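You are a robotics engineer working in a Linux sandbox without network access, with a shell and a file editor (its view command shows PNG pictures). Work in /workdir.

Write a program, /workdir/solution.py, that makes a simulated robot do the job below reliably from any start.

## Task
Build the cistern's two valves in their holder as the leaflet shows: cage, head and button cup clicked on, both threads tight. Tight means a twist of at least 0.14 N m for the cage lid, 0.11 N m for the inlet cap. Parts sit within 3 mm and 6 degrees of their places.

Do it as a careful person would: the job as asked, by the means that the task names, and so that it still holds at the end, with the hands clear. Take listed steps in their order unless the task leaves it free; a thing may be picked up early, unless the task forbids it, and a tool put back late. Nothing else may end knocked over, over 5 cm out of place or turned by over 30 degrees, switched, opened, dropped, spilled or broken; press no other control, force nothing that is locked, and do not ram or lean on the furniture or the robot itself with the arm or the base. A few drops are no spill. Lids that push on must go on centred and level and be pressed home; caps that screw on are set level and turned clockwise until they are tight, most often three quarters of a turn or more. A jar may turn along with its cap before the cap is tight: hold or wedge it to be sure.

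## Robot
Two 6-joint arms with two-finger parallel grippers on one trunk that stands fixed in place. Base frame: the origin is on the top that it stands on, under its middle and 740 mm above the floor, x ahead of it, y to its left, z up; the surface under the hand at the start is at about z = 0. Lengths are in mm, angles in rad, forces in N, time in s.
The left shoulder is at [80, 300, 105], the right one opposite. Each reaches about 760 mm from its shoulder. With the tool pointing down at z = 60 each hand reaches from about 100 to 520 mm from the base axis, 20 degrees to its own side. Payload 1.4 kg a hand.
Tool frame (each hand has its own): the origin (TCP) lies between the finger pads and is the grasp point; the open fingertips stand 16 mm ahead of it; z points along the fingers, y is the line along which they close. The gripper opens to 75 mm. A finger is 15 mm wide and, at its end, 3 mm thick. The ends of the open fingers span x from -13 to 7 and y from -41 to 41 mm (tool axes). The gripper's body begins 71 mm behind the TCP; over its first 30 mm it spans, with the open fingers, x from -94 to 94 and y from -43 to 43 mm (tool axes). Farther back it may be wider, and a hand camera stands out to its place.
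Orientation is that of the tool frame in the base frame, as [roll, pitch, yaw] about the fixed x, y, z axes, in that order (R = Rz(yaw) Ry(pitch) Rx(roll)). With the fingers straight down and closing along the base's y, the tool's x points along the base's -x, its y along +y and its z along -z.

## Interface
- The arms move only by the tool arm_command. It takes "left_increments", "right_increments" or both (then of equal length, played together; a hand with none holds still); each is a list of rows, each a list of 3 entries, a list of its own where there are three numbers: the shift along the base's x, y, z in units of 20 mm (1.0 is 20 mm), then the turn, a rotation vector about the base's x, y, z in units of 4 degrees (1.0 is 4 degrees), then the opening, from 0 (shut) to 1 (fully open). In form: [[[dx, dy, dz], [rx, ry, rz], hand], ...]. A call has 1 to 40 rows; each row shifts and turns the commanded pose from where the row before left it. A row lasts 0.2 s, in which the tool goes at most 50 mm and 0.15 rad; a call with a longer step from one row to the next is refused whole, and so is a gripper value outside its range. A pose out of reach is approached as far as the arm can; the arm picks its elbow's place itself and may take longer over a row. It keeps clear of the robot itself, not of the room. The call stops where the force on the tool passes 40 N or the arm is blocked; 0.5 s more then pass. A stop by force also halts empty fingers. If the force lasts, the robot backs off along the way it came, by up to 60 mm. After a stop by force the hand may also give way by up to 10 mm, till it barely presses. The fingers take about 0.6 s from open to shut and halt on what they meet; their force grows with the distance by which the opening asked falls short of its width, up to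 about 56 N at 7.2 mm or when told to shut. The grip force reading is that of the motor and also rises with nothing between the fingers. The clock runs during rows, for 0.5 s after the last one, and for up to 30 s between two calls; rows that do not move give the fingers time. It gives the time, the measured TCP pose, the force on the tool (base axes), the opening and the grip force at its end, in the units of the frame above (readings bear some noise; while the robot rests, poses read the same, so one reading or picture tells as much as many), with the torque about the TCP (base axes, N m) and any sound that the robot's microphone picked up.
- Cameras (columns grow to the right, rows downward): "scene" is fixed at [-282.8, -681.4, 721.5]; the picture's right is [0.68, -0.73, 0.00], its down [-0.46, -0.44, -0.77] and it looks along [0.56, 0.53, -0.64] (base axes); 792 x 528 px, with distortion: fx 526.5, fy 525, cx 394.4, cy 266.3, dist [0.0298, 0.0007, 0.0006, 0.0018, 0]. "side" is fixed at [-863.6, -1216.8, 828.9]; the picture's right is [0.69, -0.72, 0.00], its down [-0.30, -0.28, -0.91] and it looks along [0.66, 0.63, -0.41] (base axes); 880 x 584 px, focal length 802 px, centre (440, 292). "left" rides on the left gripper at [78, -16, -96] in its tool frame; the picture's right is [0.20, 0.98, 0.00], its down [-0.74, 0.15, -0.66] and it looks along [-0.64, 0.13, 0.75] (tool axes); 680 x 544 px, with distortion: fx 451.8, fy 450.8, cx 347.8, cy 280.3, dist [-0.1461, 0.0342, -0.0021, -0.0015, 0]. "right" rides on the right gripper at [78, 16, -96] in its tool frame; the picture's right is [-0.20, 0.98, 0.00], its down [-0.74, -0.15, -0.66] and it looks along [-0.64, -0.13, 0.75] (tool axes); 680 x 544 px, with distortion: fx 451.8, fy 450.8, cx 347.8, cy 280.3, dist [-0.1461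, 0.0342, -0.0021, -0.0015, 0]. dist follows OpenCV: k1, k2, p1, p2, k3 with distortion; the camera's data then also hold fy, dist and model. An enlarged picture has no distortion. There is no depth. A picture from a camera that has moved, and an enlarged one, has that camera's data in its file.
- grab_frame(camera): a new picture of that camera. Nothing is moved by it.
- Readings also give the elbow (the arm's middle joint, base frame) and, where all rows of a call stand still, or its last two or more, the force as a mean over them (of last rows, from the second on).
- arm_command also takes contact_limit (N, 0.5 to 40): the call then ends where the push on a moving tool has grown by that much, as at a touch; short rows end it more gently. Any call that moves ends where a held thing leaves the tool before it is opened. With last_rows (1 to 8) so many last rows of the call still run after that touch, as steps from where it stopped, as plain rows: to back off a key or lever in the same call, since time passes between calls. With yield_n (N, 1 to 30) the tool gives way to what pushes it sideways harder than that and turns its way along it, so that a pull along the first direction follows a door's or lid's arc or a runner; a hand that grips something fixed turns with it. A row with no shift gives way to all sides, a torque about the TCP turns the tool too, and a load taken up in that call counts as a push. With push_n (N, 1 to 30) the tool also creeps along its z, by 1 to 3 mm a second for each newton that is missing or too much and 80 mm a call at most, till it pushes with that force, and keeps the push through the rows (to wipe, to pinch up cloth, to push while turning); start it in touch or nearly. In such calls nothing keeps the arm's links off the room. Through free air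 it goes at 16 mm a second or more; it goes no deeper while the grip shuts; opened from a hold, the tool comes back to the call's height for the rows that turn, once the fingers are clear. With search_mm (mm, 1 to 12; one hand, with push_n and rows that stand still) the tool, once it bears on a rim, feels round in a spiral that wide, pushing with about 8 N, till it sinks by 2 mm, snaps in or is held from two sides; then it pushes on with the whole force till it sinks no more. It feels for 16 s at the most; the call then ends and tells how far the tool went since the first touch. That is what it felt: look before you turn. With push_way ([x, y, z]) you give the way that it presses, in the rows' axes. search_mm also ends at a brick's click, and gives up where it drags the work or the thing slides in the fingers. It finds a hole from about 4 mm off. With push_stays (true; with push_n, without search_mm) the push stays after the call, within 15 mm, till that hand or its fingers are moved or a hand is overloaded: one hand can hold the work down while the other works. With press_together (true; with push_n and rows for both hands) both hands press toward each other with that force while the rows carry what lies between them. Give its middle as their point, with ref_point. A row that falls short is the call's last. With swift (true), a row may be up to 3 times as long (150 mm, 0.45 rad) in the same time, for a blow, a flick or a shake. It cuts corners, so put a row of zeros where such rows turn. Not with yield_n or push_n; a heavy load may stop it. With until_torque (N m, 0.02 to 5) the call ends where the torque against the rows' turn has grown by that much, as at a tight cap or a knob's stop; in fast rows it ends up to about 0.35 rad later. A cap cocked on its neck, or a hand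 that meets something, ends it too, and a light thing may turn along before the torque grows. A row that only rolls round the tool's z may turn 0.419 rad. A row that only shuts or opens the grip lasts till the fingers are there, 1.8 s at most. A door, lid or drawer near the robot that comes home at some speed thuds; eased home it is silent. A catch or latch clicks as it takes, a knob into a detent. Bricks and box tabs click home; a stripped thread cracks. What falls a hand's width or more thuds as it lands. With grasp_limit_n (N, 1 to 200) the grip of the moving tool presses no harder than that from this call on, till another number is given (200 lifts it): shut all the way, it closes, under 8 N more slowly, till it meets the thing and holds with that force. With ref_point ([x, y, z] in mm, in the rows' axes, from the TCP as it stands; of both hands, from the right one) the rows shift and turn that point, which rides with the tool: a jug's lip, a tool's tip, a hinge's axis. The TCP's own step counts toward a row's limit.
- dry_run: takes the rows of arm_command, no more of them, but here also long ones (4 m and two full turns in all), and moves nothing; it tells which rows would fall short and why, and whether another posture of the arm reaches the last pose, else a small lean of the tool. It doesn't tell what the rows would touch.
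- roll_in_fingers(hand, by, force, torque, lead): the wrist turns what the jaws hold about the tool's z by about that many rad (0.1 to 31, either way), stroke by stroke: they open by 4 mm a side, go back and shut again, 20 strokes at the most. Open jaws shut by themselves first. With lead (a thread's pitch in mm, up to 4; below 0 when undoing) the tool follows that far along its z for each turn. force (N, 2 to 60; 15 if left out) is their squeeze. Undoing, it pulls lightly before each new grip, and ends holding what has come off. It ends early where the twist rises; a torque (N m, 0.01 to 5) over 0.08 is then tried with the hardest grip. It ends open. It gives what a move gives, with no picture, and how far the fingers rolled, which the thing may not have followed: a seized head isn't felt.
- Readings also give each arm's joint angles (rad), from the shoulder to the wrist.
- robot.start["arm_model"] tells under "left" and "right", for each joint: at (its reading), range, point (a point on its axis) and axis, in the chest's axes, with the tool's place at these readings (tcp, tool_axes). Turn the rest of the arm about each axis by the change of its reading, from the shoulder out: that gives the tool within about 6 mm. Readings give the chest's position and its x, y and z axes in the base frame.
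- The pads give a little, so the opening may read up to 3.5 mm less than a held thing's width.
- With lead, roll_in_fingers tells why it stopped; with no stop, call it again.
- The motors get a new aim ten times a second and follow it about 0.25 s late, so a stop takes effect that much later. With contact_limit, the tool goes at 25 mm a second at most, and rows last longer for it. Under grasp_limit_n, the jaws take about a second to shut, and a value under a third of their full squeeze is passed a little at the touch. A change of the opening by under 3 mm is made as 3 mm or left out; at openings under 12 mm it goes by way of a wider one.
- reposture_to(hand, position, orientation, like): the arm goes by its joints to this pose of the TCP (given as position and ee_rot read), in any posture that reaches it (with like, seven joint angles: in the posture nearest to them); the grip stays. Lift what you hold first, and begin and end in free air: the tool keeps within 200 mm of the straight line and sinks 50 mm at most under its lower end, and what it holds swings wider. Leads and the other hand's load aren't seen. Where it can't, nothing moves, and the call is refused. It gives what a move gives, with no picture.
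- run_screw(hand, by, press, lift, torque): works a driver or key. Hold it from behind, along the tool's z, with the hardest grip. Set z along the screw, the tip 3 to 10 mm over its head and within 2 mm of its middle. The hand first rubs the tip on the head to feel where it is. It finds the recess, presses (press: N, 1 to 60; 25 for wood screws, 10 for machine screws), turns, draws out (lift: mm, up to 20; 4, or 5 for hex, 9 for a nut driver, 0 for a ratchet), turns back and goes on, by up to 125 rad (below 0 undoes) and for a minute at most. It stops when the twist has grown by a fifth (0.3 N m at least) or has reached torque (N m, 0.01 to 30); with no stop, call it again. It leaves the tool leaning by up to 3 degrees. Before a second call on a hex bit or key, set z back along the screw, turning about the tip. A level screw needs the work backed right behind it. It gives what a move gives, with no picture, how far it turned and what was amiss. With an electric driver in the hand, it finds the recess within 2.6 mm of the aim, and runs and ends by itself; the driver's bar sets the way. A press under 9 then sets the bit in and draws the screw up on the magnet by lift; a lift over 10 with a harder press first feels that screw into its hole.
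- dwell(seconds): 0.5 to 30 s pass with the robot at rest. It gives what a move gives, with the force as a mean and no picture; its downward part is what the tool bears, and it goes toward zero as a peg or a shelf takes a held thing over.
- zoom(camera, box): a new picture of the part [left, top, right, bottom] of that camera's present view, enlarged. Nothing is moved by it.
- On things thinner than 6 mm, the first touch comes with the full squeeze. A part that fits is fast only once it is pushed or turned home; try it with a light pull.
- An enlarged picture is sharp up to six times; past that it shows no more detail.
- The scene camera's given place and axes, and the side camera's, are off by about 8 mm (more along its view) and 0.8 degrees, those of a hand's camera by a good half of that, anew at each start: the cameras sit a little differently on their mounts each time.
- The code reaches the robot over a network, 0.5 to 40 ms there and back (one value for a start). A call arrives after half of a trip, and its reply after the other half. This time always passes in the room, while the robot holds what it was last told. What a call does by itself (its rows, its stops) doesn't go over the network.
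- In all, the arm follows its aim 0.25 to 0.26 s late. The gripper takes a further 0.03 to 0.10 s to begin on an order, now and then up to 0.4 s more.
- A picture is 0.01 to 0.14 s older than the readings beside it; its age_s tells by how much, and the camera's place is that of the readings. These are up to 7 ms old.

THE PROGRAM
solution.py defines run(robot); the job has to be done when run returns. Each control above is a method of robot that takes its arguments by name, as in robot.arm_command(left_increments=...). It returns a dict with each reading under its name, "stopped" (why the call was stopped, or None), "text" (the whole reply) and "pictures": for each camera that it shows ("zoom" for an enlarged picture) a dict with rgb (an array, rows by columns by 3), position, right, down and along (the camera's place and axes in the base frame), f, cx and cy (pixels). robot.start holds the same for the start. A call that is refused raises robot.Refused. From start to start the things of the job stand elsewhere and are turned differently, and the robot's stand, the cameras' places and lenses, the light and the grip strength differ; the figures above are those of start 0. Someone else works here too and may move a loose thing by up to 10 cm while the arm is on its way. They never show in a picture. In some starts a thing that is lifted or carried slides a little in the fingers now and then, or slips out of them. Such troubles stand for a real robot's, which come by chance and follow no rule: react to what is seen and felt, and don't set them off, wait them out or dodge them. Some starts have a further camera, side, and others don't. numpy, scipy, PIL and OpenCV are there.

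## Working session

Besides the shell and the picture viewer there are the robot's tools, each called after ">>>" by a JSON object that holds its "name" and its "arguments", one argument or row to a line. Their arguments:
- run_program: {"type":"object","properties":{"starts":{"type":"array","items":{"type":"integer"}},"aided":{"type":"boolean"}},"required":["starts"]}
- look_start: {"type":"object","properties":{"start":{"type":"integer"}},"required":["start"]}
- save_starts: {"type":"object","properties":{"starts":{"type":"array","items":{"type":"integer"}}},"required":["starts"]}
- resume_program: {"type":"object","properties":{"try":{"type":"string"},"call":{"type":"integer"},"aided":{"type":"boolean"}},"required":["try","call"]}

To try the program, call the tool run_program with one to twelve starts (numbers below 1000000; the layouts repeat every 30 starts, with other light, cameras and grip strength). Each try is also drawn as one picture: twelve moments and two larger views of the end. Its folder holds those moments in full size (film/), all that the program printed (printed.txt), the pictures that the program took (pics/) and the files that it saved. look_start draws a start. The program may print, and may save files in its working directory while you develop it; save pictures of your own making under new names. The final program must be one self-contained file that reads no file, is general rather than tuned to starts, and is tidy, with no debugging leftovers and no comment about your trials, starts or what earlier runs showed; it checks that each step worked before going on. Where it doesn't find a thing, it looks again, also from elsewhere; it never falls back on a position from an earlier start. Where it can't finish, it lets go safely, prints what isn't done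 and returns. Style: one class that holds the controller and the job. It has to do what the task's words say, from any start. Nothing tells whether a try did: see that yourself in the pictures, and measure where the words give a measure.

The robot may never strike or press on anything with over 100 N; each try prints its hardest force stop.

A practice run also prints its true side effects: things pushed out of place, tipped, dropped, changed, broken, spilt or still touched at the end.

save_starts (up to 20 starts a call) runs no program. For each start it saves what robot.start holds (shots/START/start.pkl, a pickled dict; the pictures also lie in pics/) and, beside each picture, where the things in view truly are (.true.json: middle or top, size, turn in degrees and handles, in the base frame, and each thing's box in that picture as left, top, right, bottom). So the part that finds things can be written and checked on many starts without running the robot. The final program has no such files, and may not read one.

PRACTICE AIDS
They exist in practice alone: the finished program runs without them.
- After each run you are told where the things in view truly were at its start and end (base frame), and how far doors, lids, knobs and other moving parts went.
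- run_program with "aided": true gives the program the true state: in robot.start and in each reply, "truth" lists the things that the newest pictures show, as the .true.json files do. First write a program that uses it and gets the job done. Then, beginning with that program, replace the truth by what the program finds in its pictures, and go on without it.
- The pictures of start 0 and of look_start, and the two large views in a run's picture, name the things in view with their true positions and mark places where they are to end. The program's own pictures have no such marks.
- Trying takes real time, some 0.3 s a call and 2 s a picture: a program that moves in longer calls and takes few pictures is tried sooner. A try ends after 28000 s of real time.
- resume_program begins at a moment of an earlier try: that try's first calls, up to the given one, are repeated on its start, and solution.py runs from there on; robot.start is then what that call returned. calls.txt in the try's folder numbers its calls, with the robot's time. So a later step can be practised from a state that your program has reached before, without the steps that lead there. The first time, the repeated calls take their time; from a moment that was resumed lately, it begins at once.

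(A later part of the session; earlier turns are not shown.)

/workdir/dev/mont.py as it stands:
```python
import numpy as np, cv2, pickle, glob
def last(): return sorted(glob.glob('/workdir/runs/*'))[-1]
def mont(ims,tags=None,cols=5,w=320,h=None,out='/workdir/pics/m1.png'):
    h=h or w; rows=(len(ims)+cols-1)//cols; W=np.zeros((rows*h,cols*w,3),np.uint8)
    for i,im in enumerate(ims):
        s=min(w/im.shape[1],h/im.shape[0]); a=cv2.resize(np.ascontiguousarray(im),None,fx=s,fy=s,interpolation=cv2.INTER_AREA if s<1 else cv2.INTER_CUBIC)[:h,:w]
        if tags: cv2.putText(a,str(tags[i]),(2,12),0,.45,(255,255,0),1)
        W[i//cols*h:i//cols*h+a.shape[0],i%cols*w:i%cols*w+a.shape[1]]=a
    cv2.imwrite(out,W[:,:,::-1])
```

```bash
cd /workdir/dev; cat arm2.py; cat ba2.py
```

```text
exec(open('arm1.py').read().split('ims=[]')[0])
def jac(h,q):
    "columns: twists (turn, shift of TCP) in base axes"
    T,O,A=frames(h,q); p=T[:3,3]; tw=lambda a,o:np.r_[a,np.cross(a,p-o)]; sh=lambda a:np.r_[0,0,0,a]; tau=torque(h,q); I=np.eye(3); R=T[:3,:3]
    G={}
    G['off']=[tw(a,o)*.02 for a,o in zip(A,O)]
    G['flex']=[tw(a,o)*t*k for a,o,t,k in zip(A[1:5],O[1:5],tau[1:5],(.002,.002,.01,.01))]
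    G['baset']=[sh(a)*5 for a in I]; G['baser']=[tw(a,O[0])*.005 for a in I[:2]]
    G['toolt']=[sh(a)*3 for a in R.T]; G['toolr']=[tw(a,p)*.008 for a in R.T[:2]]
    G['len']=[sh((O[i+1]-O[i])/np.linalg.norm(O[i+1]-O[i]))*2 for i in(1,2,3)]+[sh(rz(q[0])[:,0])*2,sh(A[1])*2]
    G['twist']=[tw(np.cross(A[i],A[i+1]) if i not in(1,2) else (O[i+1]-O[i])/260,O[i+1])*.005 for i in range(5)]
    G['gain']=[tw(a,o)*(x-x0)*.005 for a,o,x,x0 in zip(A,O,q,(0,.3,1.5,1.2,0,0))]
    G['back']=[tw(a,o)*np.tanh(t/.05)*.003 for a,o,t in zip(A[1:5],O[1:5],tau[1:5])]
    G['sin']=[tw(a,o)*f(x)*.003 for a,o,x in zip(A,O,q) for f in(np.sin,np.cos)]
    return G
for h in ('right','left'):
  for src in ('read','pic'):
    R=[d for d in D if d[0]==h]; 
    he=np.mean([inv(read_pose(d[1],h))@d[3] for d in R],0); he[:3,:3]=Rot.from_matrix(he[:3,:3]).as_matrix()
    Tr=[read_pose(d[1],h) if src=='read' else d[3]@inv(he) for d in R]; Q=np.array([ik(h,T) for T in Tr]); Tt=[d[4]@HE[h] for d in R]
    E=np.array([np.r_[Rot.from_matrix(B[:3,:3]@A[:3,:3].T).as_rotvec(),B[:3,3]-A[:3,3]] for A,B in zip(Tr,Tt)]); G=[jac(h,q) for q in Q]
    mv=np.sign(np.r_[np.zeros((1,6)),np.diff(Q,axis=0)])
    dc=np.array([ik(h,d[2][h]) for d in R])-Q
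    for g,m,c in zip(G,mv,dc): g['dir']=[x*s*.1 for x,s in zip(g['off'],m)]; g['lag']=[x*s*50 for x,s in zip(g['off'],c)]
    W=np.array([1/.002]*3+[1/.5]*3)
    b0='off baset'
    for keys in ('off',b0,b0+' toolt toolr',b0+' flex',b0+' toolt toolr flex',*[b0+' toolt toolr flex '+k for k in('baser','len','twist','gain','back','sin','dir','lag')]) if src=='pic' else (b0+' toolt toolr flex',):
        J=np.array([np.array(sum((g[k] for k in keys.split()),[])).T for g in G]); w=np.ones(len(E))
        for it in range(6):
            A=(J*W[:,None]*w[:,None,None]).reshape(-1,J.shape[2]); x=np.linalg.solve(A.T@A+np.eye(J.shape[2]),A.T@(E*W*w[:,None]).ravel()); r=E-J@x; w=1/np.sqrt(1+((r*W)**2).sum(1)/9)
        print(h,src,keys[-22:].rjust(22),'rot',np.degrees(np.median(np.linalg.norm(r[:,:3],axis=1))).round(3),'pos',np.median(np.linalg.norm(r[:,3:],axis=1)).round(2),np.percentile(np.linalg.norm(r[:,3:],axis=1),90).round(2),x[-18:] if keys.endswith('toolr flex') else x[18:])
from vis0 import *
from mont import *
import fing, json, sys, os
np.set_printoptions(precision=2,suppress=True,linewidth=200)
F,Ms=pickle.load(open('fing.pkl','rb')); HE={'left':Ms[2],'right':Ms[3]}
L=pickle.load(open('../runs/006_start1/log.pkl','rb'))[6:]+[l for l in pickle.load(open('../runs/007_start1/log.pkl','rb')) if l['tag']=='cal']
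S=pickle.load(open('../runs/005_start1/log.pkl','rb'))
st=pickle.load(open('../shots/1/start.pkl','rb'))
th={t['name']:t for t in json.load(open('../shots/1/pics/000_scene.true.json'))['things']}
obj={n:pose(rz(np.radians(t['yaw'])),[*t['centre'][:2],0]) for n,t in th.items() if t['tilt']==0}
prior={n:O[:2,3].copy() for n,O in obj.items()}
obj['inlet cap']=pose(np.eye(3),[190.7,-436.4,0]); obj['holder']=pose(rz(.015),[395,-316,0])
def lying(n,a,b):
    z=np.array(b,float)-a; z/=np.linalg.norm(z); x=np.cross([0,0,1],z); x/=np.linalg.norm(x); return pose(np.c_[x,np.cross(z,x),z],np.array(th[n]['centre'])-z*th[n]['size'][2]/2)
obj['inlet riser']=lying('inlet riser',[0,0,0],[np.cos(np.radians(96)),np.sin(np.radians(96)),-.07])
obj['valve cage']=lying('valve cage',[0,0,0],[np.cos(np.radians(86+90*0)),np.sin(np.radians(86)),0])
# holder: half width, half length, height, socket y, socket halves, ring radii, ring height, screws
HP=np.array([55,140,35,70,14.5,9.5,29.5,33,21.5,25,3,44,128,4.5])
def holder_pts(p,A):
    w,l,h,sy,s1,s2,a1,b1,a2,b2,rh,cx,cy,cr,y0=p; out=np.zeros((len(A),3)); t=out.copy(); k,u=A[:,0].astype(int),A[:,1]
    C=[(0,sy,a1,h+rh),(0,sy,b1,h+rh),(0,sy,b1,h),(0,sy,a1,h),(0,-sy,a2,h+rh),(0,-sy,b2,h+rh),(0,-sy,b2,h),(0,-sy,a2,h)]+[(i*cx,y0+j*cy,cr,h+1) for i in(-1,1) for j in(-1,1)]
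    G=[]
    for (a,b,y,m) in ((w,l,y0,6),(s1,s1,sy,1),(s2,s2,-sy,1)):
        G+=[([s*a,y-b+m,h],[s*a,y+b-m,h]) for s in(-1,1)]+[([-a+m,y+s*b,h],[a-m,y+s*b,h]) for s in(-1,1)]
    G+=[([s*w,y0-l+6,0],[s*w,y0+l-6,0]) for s in(-1,1)]+[([-w+6,y0+s*l,0],[w-6,y0+s*l,0]) for s in(-1,1)]
    C=np.array(C);G=np.array(G,float); c=k<12; q=C[k[c]]; a=u[c]*2*np.pi
    out[c]=np.c_[q[:,0]+q[:,2]*np.cos(a),q[:,1]+q[:,2]*np.sin(a),q[:,3]]; t[c]=np.c_[-np.sin(a),np.cos(a),0*a]
    g=G[k[~c]-12]; out[~c]=g[:,0]+(g[:,1]-g[:,0])*u[~c,None]; t[~c]=g[:,1]-g[:,0]
    return out,t/np.linalg.norm(t,axis=1)[:,None]
HA=np.vstack([np.c_[np.full(m,k),(np.arange(m)+.5)/m] for k,m in enumerate([80]*8+[12]*4+[100,100,50,50]+[15]*8+[50,50,25,25])])
def holder_contour(eye):
    P,t=holder_pts(HP,HA); k=HA[:,0]; c=np.where((k<4)[:,None],[0,HP[3],0],[0,-HP[3],0]); out=((P-c)[:,:2]*(eye-P)[:,:2]).sum(1)>0
    ok=np.ones(len(P),bool); ok&=~(np.isin(k,(2,6))&~out); ok&=~(np.isin(k,(3,7))&out)
    ok&=~((k==24)&(eye[0]>-HP[0]-20)|(k==25)&(eye[0]<HP[0]+20)|(k==26)&(eye[1]>-HP[1]-20)|(k==27)&(eye[1]<HP[1]+20))
    return P[ok],t[ok],HA[ok]
PR={n:np.array(p,float) for n,p in PROF.items()}; PG={n:np.array(p,float) for n,p in PEG.items()}
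cams=[pickle.load(open('ba0.pkl','rb'))[0][0]]; views=[(0,view(l['pic']),l['tag']) for l in S]; meta=[None]
for l in L:
    v=view(l['pic']); h=l['cam']
    if not l['zoom']: cams.append(read_pose(l['r'],h)@inv(HE[h])); meta.append(l)
    v['mask']=cv2.dilate(fing.mask(v,HE[h],F,75.),np.ones((int(v['f']/45),)*2,np.uint8))
    if not l['zoom']: v['mask'][470:]=1
    views.append((len(cams)-1,v,l['tag']))
cams0=[c.copy() for c in cams]
def outl(v,T,n,px=5):
    M=inv(T)@obj[n]; X=app(M,np.array([0,0,20.])); H,W=v['im'].shape[:2]; u=proj(v,X); m=v['f']/X[2]*(160 if n in('holder','inlet riser','valve seat','valve cage') else 30)
    if X[2]<60 or not(-m<u[0]<W+m and -m<u[1]<H+m): return
    P,t,A=holder_contour(inv(M)[:3,3]) if n=='holder' else contour(PR[n],PG.get(n),inv(M)[:3,3],max(.7,px*X[2]/v['f']))
    X=app(M,P); u,nn=normals(v,X,t@M[:3,:3].T); ok=(u[:,0]>3)&(u[:,1]>3)&(u[:,0]<W-4)&(u[:,1]<H-4)&(X[:,2]>50)
    if 'mask' in v: ok[ok]=v['mask'][u[ok,1].astype(int),u[ok,0].astype(int)]==0
    if ok.sum()>5: return P[ok],X[ok],u[ok],nn[ok],A[ok]
def ties(pr):
    ids=-np.ones(pr.shape,int); n=0
    for c in(0,1):
        for i in range(len(pr)):
            if pr[i,c]==0: continue
            if i and pr[i,c]==pr[i-1,c]: ids[i,c]=ids[i-1,c]
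            elif i==len(pr)-1 and pr[i,c]==pr[0,c]: ids[i,c]=ids[0,c]
            else: ids[i,c]=n; n+=1
    return ids,n
if os.path.exists('ba2.pkl') and len(sys.argv)>1:
    cams,obj,HP,PR_,PG=pickle.load(open('ba2.pkl','rb')); sched=eval(sys.argv[1])
    for n in PR:
        if n not in sys.argv[2:]: PR[n]=PR_[n]
else:
  sched=[(12,0),(10,0),(8,0),(6,0),(6,1),(5,1),(4,1),(4,1),(3,1),(3,1)]
  for c in range(1,len(cams)):
    v=[w for k,w,_ in views if k==c][0]; o=[x for x in (outl(v,cams[c],n,3) for n in obj) if x]
    d,s=shift_search(v,np.vstack([x[2] for x in o]),np.vstack([x[3] for x in o]),45)
    cams[c]=cams[c]@pose(Rot.from_rotvec([d[1]/v['f'],-d[0]/v['f'],0]).as_matrix(),[0,0,0])
  for n,dz in (('inlet riser',-.07),('valve cage',0)):
    res=[]
    for a in np.radians(np.arange(0,360,3)):
        obj[n]=lying(n,[0,0,0],[np.cos(a),np.sin(a),dz]); sc=0
        for c,v,tag in views:
            if tag.startswith(n) and v['f']<900 or c==0 and tag==n:
                x=outl(v,cams[c],n,4)
                if x: sc+=np.minimum(edges(v,x[2],x[3],3)[1],10).mean()
        res.append((sc,a))
    a=max(res)[1]; print(n,np.degrees(a)); obj[n]=lying(n,[0,0,0],[np.cos(a),np.sin(a),dz])
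def refit(v,T,Lss):
    for Ls in Lss:
        J=[];r=[];w=[]
        for n in obj:
            x=outl(v,T,n,5)
            if not x: continue
            P,X,u,nn,A=x; off,g=edges(v,u,nn,Ls); a=np.c_[nn,-(nn*X[:,:2]).sum(1)/X[:,2]]*v['f']/X[:,2:]
            J.append(-np.c_[np.cross(X,a),a]); r.append(off); w.append(np.minimum(g/10,1)**2/(1+(off/(Ls*.5))**2))
        J,r,w=np.vstack(J),np.concatenate(r),np.concatenate(w)
        dx=np.linalg.solve(J.T*w@J+np.diag([1e3]*3+[.03]*3),J.T*w@r); T=T@pose(Rot.from_rotvec(dx[:3]).as_matrix(),dx[3:])
    return T,np.mean(w*(abs(r)<.7))
if os.environ.get('RE'):
  rng=np.random.default_rng(0); Q=[]
  for c in range(1,len(cams)):
    v=[w for k,w,_ in views if k==c][0]; best=refit(v,cams[c],(2,2)); q0=best[1]
    for T in (cams[c],)*1+(cams0[c],)*3:
        T=T@pose(rz(rng.normal()*.02),rng.normal(size=3)*[2,2,6]); o=[x for x in (outl(v,T,n,4) for n in obj) if x]
        d,s=shift_search(v,np.vstack([x[2] for x in o]),np.vstack([x[3] for x in o]),45)
        T=T@pose(Rot.from_rotvec([d[1]/v['f'],-d[0]/v['f'],0]).as_matrix(),[0,0,0])
        best=max(best,refit(v,T,(24,20,16,12,8,6,4,3,2,2)),key=lambda x:x[1])
    cams[c]=best[0]; Q.append((q0,best[1]))
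  print(np.array(Q).T)
TI={n:ties(np.array(PROF[n],float)) for n in PR}; off={};N=6*len(cams)
for n in obj: off[n]=N; N+=6+(len(HP) if n=='holder' else TI[n][1]+2)
for Ls,shape in sched:
    H=np.zeros((N,N)); b=np.zeros(N); es={}
    for c,v,tag in views:
        z=v['f']>900
        if z and not shape: continue
        for n in obj:
            x=outl(v,cams[c],n,4)
            if not x: continue
            P,X,u,nn,A=x; l=Ls*(1.6 if z else 1); o,g=edges(v,u,nn,l); w=np.minimum(g/(5 if z else 10),1)**2/(1+(o/(l*.3))**2)**2; es.setdefault(c,[]).append(np.c_[abs(o)/(1.6 if z else 1),w])
            a=np.c_[nn,-(nn*X[:,:2]).sum(1)/X[:,2]]*v['f']/X[:,2:]; ao=a@(inv(cams[c])@obj[n])[:3,:3]
            if n=='holder': Js=np.array([((holder_pts(HP+e,A)[0]-P)*ao).sum(1) for e in np.eye(len(HP))]).T
            else:
                ids,m=TI[n]; Js=np.zeros((len(P),m+2)); rev=A[:,0]>=0; ar=ao[:,0]*np.cos(A[:,3])+ao[:,1]*np.sin(A[:,3]); R=np.arange(len(P))
                for vi,wt in((A[:,0].astype(int),1-A[:,2]),(A[:,1].astype(int),A[:,2])):
                    for col,gg in((0,ar),(1,ao[:,2])):
                        k=rev&(ids[vi,col]>=0); np.add.at(Js,(R[k],ids[vi,col][k]),(wt*gg)[k])
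                if n in PG: Js[~rev,m]=((P[:,:2]*ao[:,:2]).sum(1)/PG[n][0])[~rev]
                Js*=1 if z else .0
            J=np.c_[-np.cross(X,a),-a,np.cross(P,ao),ao,Js]; I=np.r_[6*c+np.arange(6),off[n]+np.arange(6+Js.shape[1])]
            H[np.ix_(I,I)]+=J.T*w@J; b[I]+=J.T*w@o
    D=np.full(N,20. if shape else 1e9)
    for c in range(len(cams)): D[6*c:6*c+6]=np.array([1e4]*3+[.3]*3)*Ls
    for n in obj:
        i=off[n]; D[i:i+6]=[1e4]*3+[1]*3 if n in('inlet riser','valve cage') else [1e13,1e13,1e4,1,1,1e9]
        if n in prior: D[i+3:i+5]+=300; b[i+3:i+5]+=300*(obj[n][:2,:2].T@(prior[n]-obj[n][:2,3]))
    d=np.linalg.solve(H+np.diag(D),b); ex=lambda e:pose(Rot.from_rotvec(e[:3]).as_matrix(),e[3:6])
    for c in range(len(cams)): cams[c]=cams[c]@ex(d[6*c:6*c+6])
    for n in obj:
        e=d[off[n]:]; obj[n]=obj[n]@ex(e[:6])
        if n=='holder': HP=HP+e[6:6+len(HP)]
        else:
            ids,m=TI[n]; PR[n]=PR[n]+np.where(ids>=0,e[6:][ids],0)
            if n in PG: PG[n][0]+=e[6+m]
    ee={c:np.average(np.vstack(e)[:,0],weights=np.vstack(e)[:,1]+1e-9) for c,e in es.items()}; print(Ls,np.median(list(ee.values())).round(2),end='; ')
print(); print('bad',[(c,round(e,2)) for c,e in ee.items() if e>1.5*np.median(list(ee.values()))])
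pickle.dump((cams,obj,HP,PR,PG),open('ba2.pkl','wb'))
pickle.dump([(m['cam'],m['r'],m['cmd'],view(m['pic'])['T'],cams[c],ee.get(c,9),H[6*c:6*c+6,6*c:6*c+6]) for c,m in enumerate(meta) if m],open('ba2cams.pkl','wb'))
print(HP,obj['holder'][:3,3],PG)
for n in obj:
    if n!='holder': print(n,(obj[n][:2,3]-prior[n]) if n in prior else obj[n][:3,2:].T.ravel(),[tuple(map(float,p)) for p in PR[n].round(1)])
ims=[]
for c,v,tag in views:
    if v['f']>900 and c>0 and not tag.startswith(('flush 2','flush 7','inlet 2','inlet 7')) or tag in('half flush stud','flush seal','flush float','inlet float','small gasket','inlet riser'):
        n=tag if c==0 else tag[:-3]; x=outl(v,cams[c],n,9)
        if x:
            im=v['rgb'].copy(); draw(im,x[2]); a,e=np.maximum(x[2].min(0)-12,0).astype(int),(x[2].max(0)+12).astype(int); ims.append(im[a[1]:e[1],a[0]:e[0]])
mont(ims,None,6,300)
ims=[]
for c,v,tag in views:
    if v['f']<900 and tag in('inlet diaphragm 27','full flush ring 27','small gasket 70','height ring 27','large gasket 27','inlet head 70'):
        im=v['rgb'].copy()
        for n in obj:
            x=outl(v,cams[c],n,5)
            if x: draw(im,x[2])
        ims.append(im[:400])
mont(ims,None,3,600,353,out='../pics/m2.png')
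```

>>> {"name": "run_program", "arguments": {
  "starts": [0,2,5,6,20,21]
}}

```text
start 0: the program ran to its end; ended at 88 s after 67 calls; force stops 0; side effects: none; picture: runs/008_start0/film.png
truly, at the start (base frame, mm): large gasket middle [198.0, -135.0, 6.0], turned -62.0 degrees; valve seat middle [247.0, 14.0, 77.0], turned 14.0 degrees; flush seal middle [334.0, 36.0, 8.0], turned -93.0 degrees; lift tube middle [415.0, 126.0, 43.0], turned 67.0 degrees; flush float middle [440.0, 231.0, 18.0], turned -125.0 degrees; full flush ring middle [247.0, 126.0, 11.0], turned -36.0 degrees; half flush stud middle [319.0, 87.0, 16.0], turned 14.0 degrees; inlet riser middle [446.0, -315.0, 16.0], turned 94.0 degrees; inlet float middle [281.0, -268.0, 24.0], turned -86.0 degrees; inlet diaphragm middle [326.0, -367.0, 14.0], turned 156.0 degrees; valve cage middle [550.0, 87.0, 60.0], turned -113.0 degrees; cage lid middle [147.0, 3.0, 14.0], turned -155.0 degrees; button cup middle [182.0, 286.0, 14.0], turned 56.0 degrees; inlet head middle [468.0, -180.0, 19.0], turned 122.0 degrees; inlet cap middle [181.0, -568.0, 15.0], turned 107.0 degrees; riser holder middle [420.0, -385.0, 13.0], turned -90.0 degrees
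truly, at the end (base frame, mm): large gasket middle [198.0, -135.0, 6.0], turned -62.0 degrees; valve seat middle [247.0, 14.0, 77.0], turned 14.0 degrees; flush seal middle [334.0, 36.0, 8.0], turned -93.0 degrees; lift tube middle [415.0, 126.0, 43.0], turned 67.0 degrees; flush float middle [440.0, 231.0, 18.0], turned -125.0 degrees; full flush ring middle [247.0, 126.0, 11.0], turned -36.0 degrees; half flush stud middle [319.0, 87.0, 16.0], turned 14.0 degrees; small gasket middle [467.0, -45.0, 5.0], turned 133.0 degrees; inlet riser middle [446.0, -315.0, 16.0], turned 94.0 degrees; height ring middle [278.0, -131.0, 7.0], turned 122.0 degrees; inlet float middle [281.0, -268.0, 24.0], turned -86.0 degrees; inlet diaphragm middle [326.0, -367.0, 14.0], turned 156.0 degrees; valve cage middle [550.0, 87.0, 60.0], turned -113.0 degrees; cage lid middle [147.0, 3.0, 14.0], turned -155.0 degrees; button cup middle [182.0, 286.0, 14.0], turned 56.0 degrees; inlet head middle [468.0, -180.0, 19.0], turned 122.0 degrees
skip 70 280 -110 -62 [ 0.6065295   0.15439819  1.89802187  1.54852278 -1.01953211  1.04472153]
skip 70 280 -110 -62 [-0.6065295   0.15439819  1.89802187  1.54852278  1.01953211 -1.04472153]

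start 2: the program ran to its end; ended at 89 s after 67 calls; force stops 0; side effects: none; picture: runs/008_start2/film.png
truly, at the start (base frame, mm): large gasket middle [473.0, -204.0, 6.0], turned 21.0 degrees; valve seat middle [297.0, -98.0, 77.0], turned 107.0 degrees; flush seal middle [265.0, -181.0, 8.0], turned -28.0 degrees; lift tube middle [293.0, -250.0, 43.0], turned 54.0 degrees; flush float middle [224.0, 10.0, 18.0], turned 22.0 degrees; full flush ring middle [339.0, -20.0, 11.0], turned -91.0 degrees; half flush stud middle [455.0, 156.0, 16.0], turned 121.0 degrees; small gasket middle [95.0, -104.0, 5.0], turned 24.0 degrees; inlet riser middle [230.0, -478.0, 16.0], turned 55.0 degrees; height ring middle [487.0, -284.0, 7.0], turned 32.0 degrees; inlet float middle [187.0, -298.0, 24.0], turned 152.0 degrees; inlet diaphragm middle [269.0, -586.0, 14.0], turned 3.0 degrees; valve cage middle [454.0, 17.0, 28.0], turned 173.0 degrees; cage lid middle [125.0, 57.0, 14.0], turned 142.0 degrees; button cup middle [143.0, -185.0, 14.0], turned 97.0 degrees; inlet head middle [70.0, -508.0, 19.0], turned 70.0 degrees
truly, at the end (base frame, mm): large gasket middle [473.0, -204.0, 6.0], turned 21.0 degrees; valve seat middle [309.0, -188.0, 44.0], turned 91.0 degrees; flush seal middle [265.0, -181.0, 8.0], turned -28.0 degrees; lift tube middle [293.0, -250.0, 43.0], turned 54.0 degrees; flush float middle [224.0, 10.0, 18.0], turned 22.0 degrees; full flush ring middle [339.0, -20.0, 11.0], turned -91.0 degrees; half flush stud middle [455.0, 156.0, 16.0], turned 121.0 degrees; small gasket middle [95.0, -104.0, 5.0], turned 24.0 degrees; inlet riser middle [230.0, -478.0, 16.0], turned 55.0 degrees; height ring middle [487.0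, -284.0, 7.0], turned 32.0 degrees; inlet float middle [187.0, -298.0, 24.0], turned 152.0 degrees; inlet diaphragm middle [269.0, -586.0, 14.0], turned 3.0 degrees; valve cage middle [454.0, 17.0, 28.0], turned 173.0 degrees; cage lid middle [125.0, 57.0, 14.0], turned 142.0 degrees; button cup middle [143.0, -185.0, 14.0], turned 97.0 degrees; inlet head middle [70.0, -508.0, 19.0], turned 70.0 degrees
skip 70 280 -110 -62 [ 0.6065295   0.15439819  1.89802187  1.54852278 -1.01953211  1.04472153]
skip 70 280 -110 -62 [-0.6065295   0.15439819  1.89802187  1.54852278  1.01953211 -1.04472153]

start 5: the program ran to its end; ended at 87 s after 67 calls; force stops 0; side effects: none; picture: runs/008_start5/film.png
truly, at the start (base frame, mm): large gasket middle [127.0, 203.0, 6.0], turned 131.0 degrees; valve seat middle [458.0, 235.0, 77.0], turned 177.0 degrees; flush seal middle [246.0, 305.0, 8.0], turned -21.0 degrees; lift tube middle [420.0, 408.0, 43.0], turned 17.0 degrees; flush float middle [156.0, 390.0, 18.0], turned 114.0 degrees; full flush ring middle [331.0, 406.0, 11.0], turned 125.0 degrees; half flush stud middle [198.0, 130.0, 16.0], turned -129.0 degrees; small gasket middle [163.0, 58.0, 5.0], turned -1.0 degrees; inlet riser middle [416.0, -321.0, 16.0], turned 84.0 degrees; height ring middle [197.0, -249.0, 7.0], turned 97.0 degrees; inlet float middle [113.0, -115.0, 24.0], turned -32.0 degrees; inlet diaphragm middle [250.0, -45.0, 14.0], turned 94.0 degrees; valve cage middle [335.0, 541.0, 28.0], turned 0.0 degrees; cage lid middle [558.0, 491.0, 14.0], turned 162.0 degrees; button cup middle [590.0, 360.0, 14.0], turned 75.0 degrees; inlet head middle [326.0, -171.0, 19.0], turned -167.0 degrees
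truly, at the end (base frame, mm): large gasket middle [127.0, 203.0, 6.0], turned 131.0 degrees; valve seat middle [458.0, 235.0, 77.0], turned 177.0 degrees; flush seal middle [246.0, 305.0, 8.0], turned -21.0 degrees; lift tube middle [420.0, 408.0, 43.0], turned 17.0 degrees; flush float middle [156.0, 390.0, 18.0], turned 114.0 degrees; full flush ring middle [331.0, 406.0, 11.0], turned 125.0 degrees; half flush stud middle [198.0, 130.0, 16.0], turned -129.0 degrees; small gasket middle [163.0, 58.0, 5.0], turned -1.0 degrees; inlet riser middle [416.0, -321.0, 16.0], turned 84.0 degrees; height ring middle [197.0, -249.0, 7.0], turned 97.0 degrees; inlet float middle [113.0, -115.0, 24.0], turned -32.0 degrees; inlet diaphragm middle [250.0, -45.0, 14.0], turned 94.0 degrees; valve cage middle [335.0, 541.0, 28.0], turned 0.0 degrees; cage lid middle [558.0, 491.0, 14.0], turned 162.0 degrees; button cup middle [590.0, 360.0, 14.0], turned 75.0 degrees; inlet head middle [326.0, -171.0, 19.0], turned -167.0 degrees
skip 70 280 -110 -62 [ 0.6065295   0.15439819  1.89802187  1.54852278 -1.01953211  1.04472153]
skip 70 280 -110 -62 [-0.6065295   0.15439819  1.89802187  1.54852278  1.01953211 -1.04472153]

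start 6: the program ran to its end; ended at 86 s after 67 calls; force stops 0; side effects: none; picture: runs/008_start6/film.png
truly, at the start (base frame, mm): large gasket middle [330.0, 480.0, 6.0], turned 112.0 degrees; valve seat middle [534.0, 245.0, 77.0], turned 81.0 degrees; flush seal middle [130.0, 218.0, 8.0], turned -158.0 degrees; lift tube middle [671.0, 151.0, 43.0], turned 159.0 degrees; flush float middle [410.0, 228.0, 18.0], turned 144.0 degrees; full flush ring middle [362.0, 301.0, 11.0], turned -142.0 degrees; half flush stud middle [241.0, 379.0, 16.0], turned 28.0 degrees; small gasket middle [311.0, 245.0, 5.0], turned 3.0 degrees; inlet riser middle [131.0, 1.0, 16.0], turned -130.0 degrees; height ring middle [292.0, 114.0, 7.0], turned 110.0 degrees; inlet float middle [469.0, -13.0, 24.0], turned 138.0 degrees; inlet diaphragm middle [396.0, -129.0, 14.0], turned -73.0 degrees; valve cage middle [825.0, 255.0, 28.0], turned -28.0 degrees; cage lid middle [631.0, 353.0, 14.0], turned -67.0 degrees; button cup middle [710.0, 421.0, 14.0], turned 80.0 degrees; inlet head middle [245.0, -254.0, 19.0], turned 57.0 degrees
truly, at the end (base frame, mm): large gasket middle [330.0, 480.0, 6.0], turned 112.0 degrees; valve seat middle [534.0, 245.0, 77.0], turned 81.0 degrees; flush seal middle [130.0, 218.0, 8.0], turned -158.0 degrees; lift tube middle [671.0, 151.0, 43.0], turned 159.0 degrees; flush float middle [410.0, 228.0, 18.0], turned 144.0 degrees; full flush ring middle [362.0, 301.0, 11.0], turned -142.0 degrees; half flush stud middle [241.0, 379.0, 16.0], turned 28.0 degrees; small gasket middle [311.0, 245.0, 5.0], turned 3.0 degrees; inlet riser middle [131.0, 1.0, 16.0], turned -130.0 degrees; height ring middle [292.0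, 114.0, 7.0], turned 110.0 degrees; inlet float middle [469.0, -13.0, 24.0], turned 138.0 degrees; inlet diaphragm middle [396.0, -129.0, 14.0], turned -73.0 degrees; valve cage middle [825.0, 255.0, 28.0], turned -28.0 degrees; cage lid middle [631.0, 353.0, 14.0], turned -67.0 degrees; button cup middle [710.0, 421.0, 14.0], turned 80.0 degrees; inlet head middle [245.0, -254.0, 19.0], turned 57.0 degrees
skip 70 280 -110 -62 [ 0.6065295   0.15439819  1.89802187  1.54852278 -1.01953211  1.04472153]
skip 70 280 -110 -62 [-0.6065295   0.15439819  1.89802187  1.54852278  1.01953211 -1.04472153]

start 20: the program ran to its end; ended at 87 s after 67 calls; force stops 0; side effects: none; picture: runs/008_start20/film.png
truly, at the start (base frame, mm): large gasket middle [262.0, 344.0, 6.0], turned -26.0 degrees; valve seat middle [370.0, 532.0, 28.0], turned -17.0 degrees; flush seal middle [288.0, 136.0, 8.0], turned -48.0 degrees; lift tube middle [436.0, 733.0, 43.0], turned 121.0 degrees; flush float middle [446.0, 627.0, 18.0], turned 106.0 degrees; full flush ring middle [232.0, 748.0, 11.0], turned -149.0 degrees; half flush stud middle [242.0, 561.0, 16.0], turned -26.0 degrees; small gasket middle [499.0, 331.0, 5.0], turned 25.0 degrees; inlet riser middle [130.0, -25.0, 16.0], turned 170.0 degrees; height ring middle [142.0, 240.0, 7.0], turned 65.0 degrees; inlet float middle [243.0, 15.0, 24.0], turned 125.0 degrees; inlet diaphragm middle [281.0, 210.0, 14.0], turned -109.0 degrees; valve cage middle [331.0, 693.0, 28.0], turned 142.0 degrees; cage lid middle [309.0, 562.0, 14.0], turned -71.0 degrees; button cup middle [199.0, 481.0, 14.0], turned 138.0 degrees; inlet head middle [463.0, -55.0, 19.0], turned 124.0 degrees
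truly, at the end (base frame, mm): large gasket middle [262.0, 344.0, 6.0], turned -26.0 degrees; valve seat middle [370.0, 532.0, 28.0], turned -17.0 degrees; flush seal middle [288.0, 136.0, 8.0], turned -48.0 degrees; lift tube middle [436.0, 733.0, 43.0], turned 121.0 degrees; flush float middle [446.0, 627.0, 18.0], turned 106.0 degrees; full flush ring middle [232.0, 748.0, 11.0], turned -149.0 degrees; half flush stud middle [242.0, 561.0, 16.0], turned -26.0 degrees; small gasket middle [499.0, 331.0, 5.0], turned 25.0 degrees; inlet riser middle [130.0, -25.0, 16.0], turned 170.0 degrees; height ring middle [142.0, 240.0, 7.0], turned 65.0 degrees; inlet float middle [243.0, 15.0, 24.0], turned 125.0 degrees; inlet diaphragm middle [281.0, 210.0, 14.0], turned -109.0 degrees; valve cage middle [331.0, 693.0, 28.0], turned 142.0 degrees; cage lid middle [309.0, 562.0, 14.0], turned -71.0 degrees; button cup middle [199.0, 481.0, 14.0], turned 138.0 degrees; inlet head middle [463.0, -55.0, 19.0], turned 124.0 degrees
skip 70 280 -110 -62 [ 0.6065295   0.15439819  1.89802187  1.54852278 -1.01953211  1.04472153]
skip 70 280 -110 -62 [-0.6065295   0.15439819  1.89802187  1.54852278  1.01953211 -1.04472153]

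start 21: the program ran to its end; ended at 88 s after 67 calls; force stops 0; side effects: none; picture: runs/008_start21/film.png
truly, at the start (base frame, mm): large gasket middle [284.0, -173.0, 6.0], turned -93.0 degrees; valve seat middle [224.0, 170.0, 77.0], turned 10.0 degrees; flush seal middle [315.0, -8.0, 8.0], turned 176.0 degrees; lift tube middle [387.0, 123.0, 43.0], turned -105.0 degrees; flush float middle [224.0, -15.0, 18.0], turned -69.0 degrees; full flush ring middle [108.0, -52.0, 11.0], turned -156.0 degrees; half flush stud middle [495.0, -65.0, 16.0], turned 27.0 degrees; small gasket middle [279.0, -322.0, 5.0], turned -93.0 degrees; inlet riser middle [471.0, -439.0, 22.0], turned -173.0 degrees; height ring middle [290.0, -478.0, 7.0], turned -18.0 degrees; inlet float middle [195.0, -290.0, 24.0], turned 46.0 degrees; inlet diaphragm middle [221.0, -438.0, 14.0], turned 165.0 degrees; valve cage middle [512.0, 161.0, 28.0], turned -97.0 degrees; cage lid middle [144.0, -155.0, 14.0], turned -97.0 degrees; button cup middle [258.0, 69.0, 14.0], turned 21.0 degrees; inlet head middle [197.0, -501.0, 19.0], turned -147.0 degrees
truly, at the end (base frame, mm): large gasket middle [284.0, -173.0, 6.0], turned -93.0 degrees; valve seat middle [224.0, 170.0, 77.0], turned 10.0 degrees; flush seal middle [315.0, -8.0, 8.0], turned 176.0 degrees; lift tube middle [387.0, 123.0, 43.0], turned -105.0 degrees; flush float middle [224.0, -15.0, 18.0], turned -69.0 degrees; full flush ring middle [108.0, -52.0, 11.0], turned -156.0 degrees; half flush stud middle [495.0, -65.0, 16.0], turned 27.0 degrees; small gasket middle [279.0, -322.0, 5.0], turned -93.0 degrees; inlet riser middle [471.0, -439.0, 22.0], turned -173.0 degrees; height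 ring middle [290.0, -478.0, 7.0], turned -18.0 degrees; inlet float middle [195.0, -290.0, 24.0], turned 46.0 degrees; inlet diaphragm middle [221.0, -438.0, 14.0], turned 165.0 degrees; valve cage middle [512.0, 161.0, 28.0], turned -97.0 degrees; cage lid middle [144.0, -155.0, 14.0], turned -97.0 degrees; button cup middle [258.0, 69.0, 14.0], turned 21.0 degrees; inlet head middle [197.0, -501.0, 19.0], turned -147.0 degrees
skip 70 280 -110 -62 [ 0.6065295   0.15439819  1.89802187  1.54852278 -1.01953211  1.04472153]
skip 70 280 -110 -62 [-0.6065295   0.15439819  1.89802187  1.54852278  1.01953211 -1.04472153]
```

View /workdir/runs/008_start2/film.png

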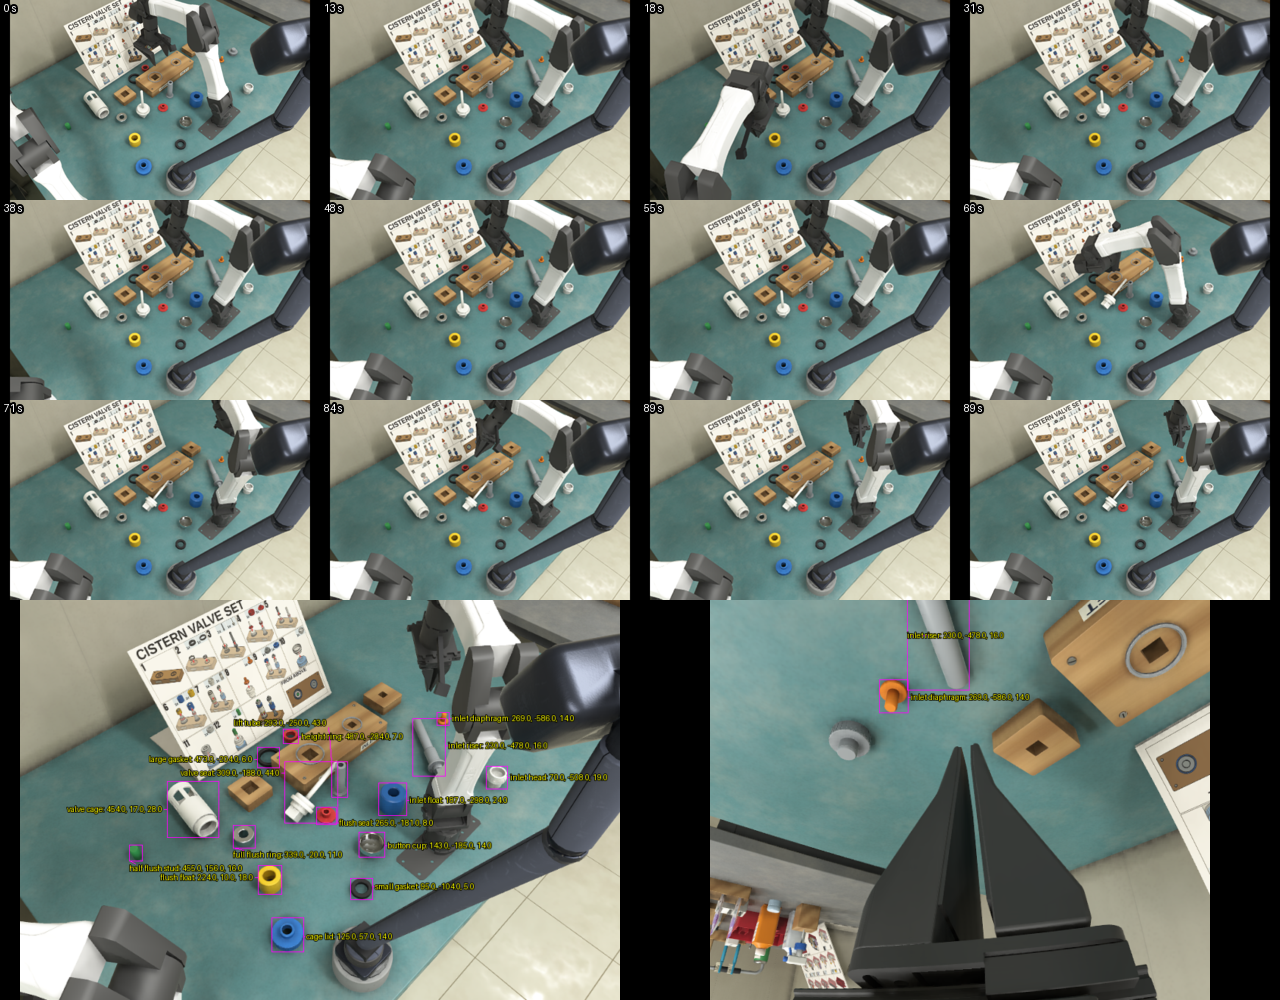

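```bash
cd /workdir/runs; ls -la --time-style=full-iso 008_start*/log.pkl; ls 008_start2 008_start2/pics | head -30; cat 008_start2/calls.txt | head -20
```

```text
-rw-r--r-- 1 agent agent 46976 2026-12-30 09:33:44.564957611 +0000 008_start0/log.pkl
-rw-r--r-- 1 agent agent 46976 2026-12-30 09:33:55.790990450 +0000 008_start2/log.pkl
-rw-r--r-- 1 agent agent 46976 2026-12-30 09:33:45.105246005 +0000 008_start20/log.pkl
-rw-r--r-- 1 agent agent 46976 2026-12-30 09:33:56.241206362 +0000 008_start21/log.pkl
-rw-r--r-- 1 agent agent 46976 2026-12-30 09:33:48.182572298 +0000 008_start5/log.pkl
-rw-r--r-- 1 agent agent 46976 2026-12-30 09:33:43.669978231 +0000 008_start6/log.pkl
008_start2:
calls.txt
film
film.png
log.pkl
pics
printed.txt
solution.py

008_start2/pics:
000_left.json
000_left.png
000_right.json
000_right.png
000_scene.json
000_scene.png
000_side.json
000_side.png
009_left.json
009_left.png
012_left.json
012_left.png
014_left.json
014_left.png
016_left.json
016_left.png
019_left.json
019_left.png
023_left.json
023_left.png
1 1.0 s arm_command
2 2.6 s arm_command
3 4.2 s arm_command
4 4.9 s arm_command
5 6.5 s arm_command
6 8.0 s arm_command
7 10.8 s arm_command
8 10.8 s grab_frame
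9 12.6 s arm_command
10 12.6 s grab_frame
11 14.4 s arm_command
12 14.4 s grab_frame
13 16.2 s arm_command
14 16.2 s grab_frame
15 17.8 s arm_command
16 17.8 s grab_frame
17 20.0 s arm_command
18 23.0 s arm_command
19 23.0 s grab_frame
20 25.2 s arm_command
```

```bash
cd /workdir/dev; cat > t2.py <<'E'
from mont import *
import sys
fs=sorted(glob.glob(f'/workdir/runs/{sys.argv[1]}/pics/*_{sys.argv[2]}.png'))
mont([cv2.imread(f)[:480,:,::-1] for f in fs],[f[-14:] for f in fs],4,476,336)
E
python t2.py 008_start21 right; cp ../pics/m1.png ../pics/m2.png;  python t2.py 008_start6 left
```

```text
(no output)
```

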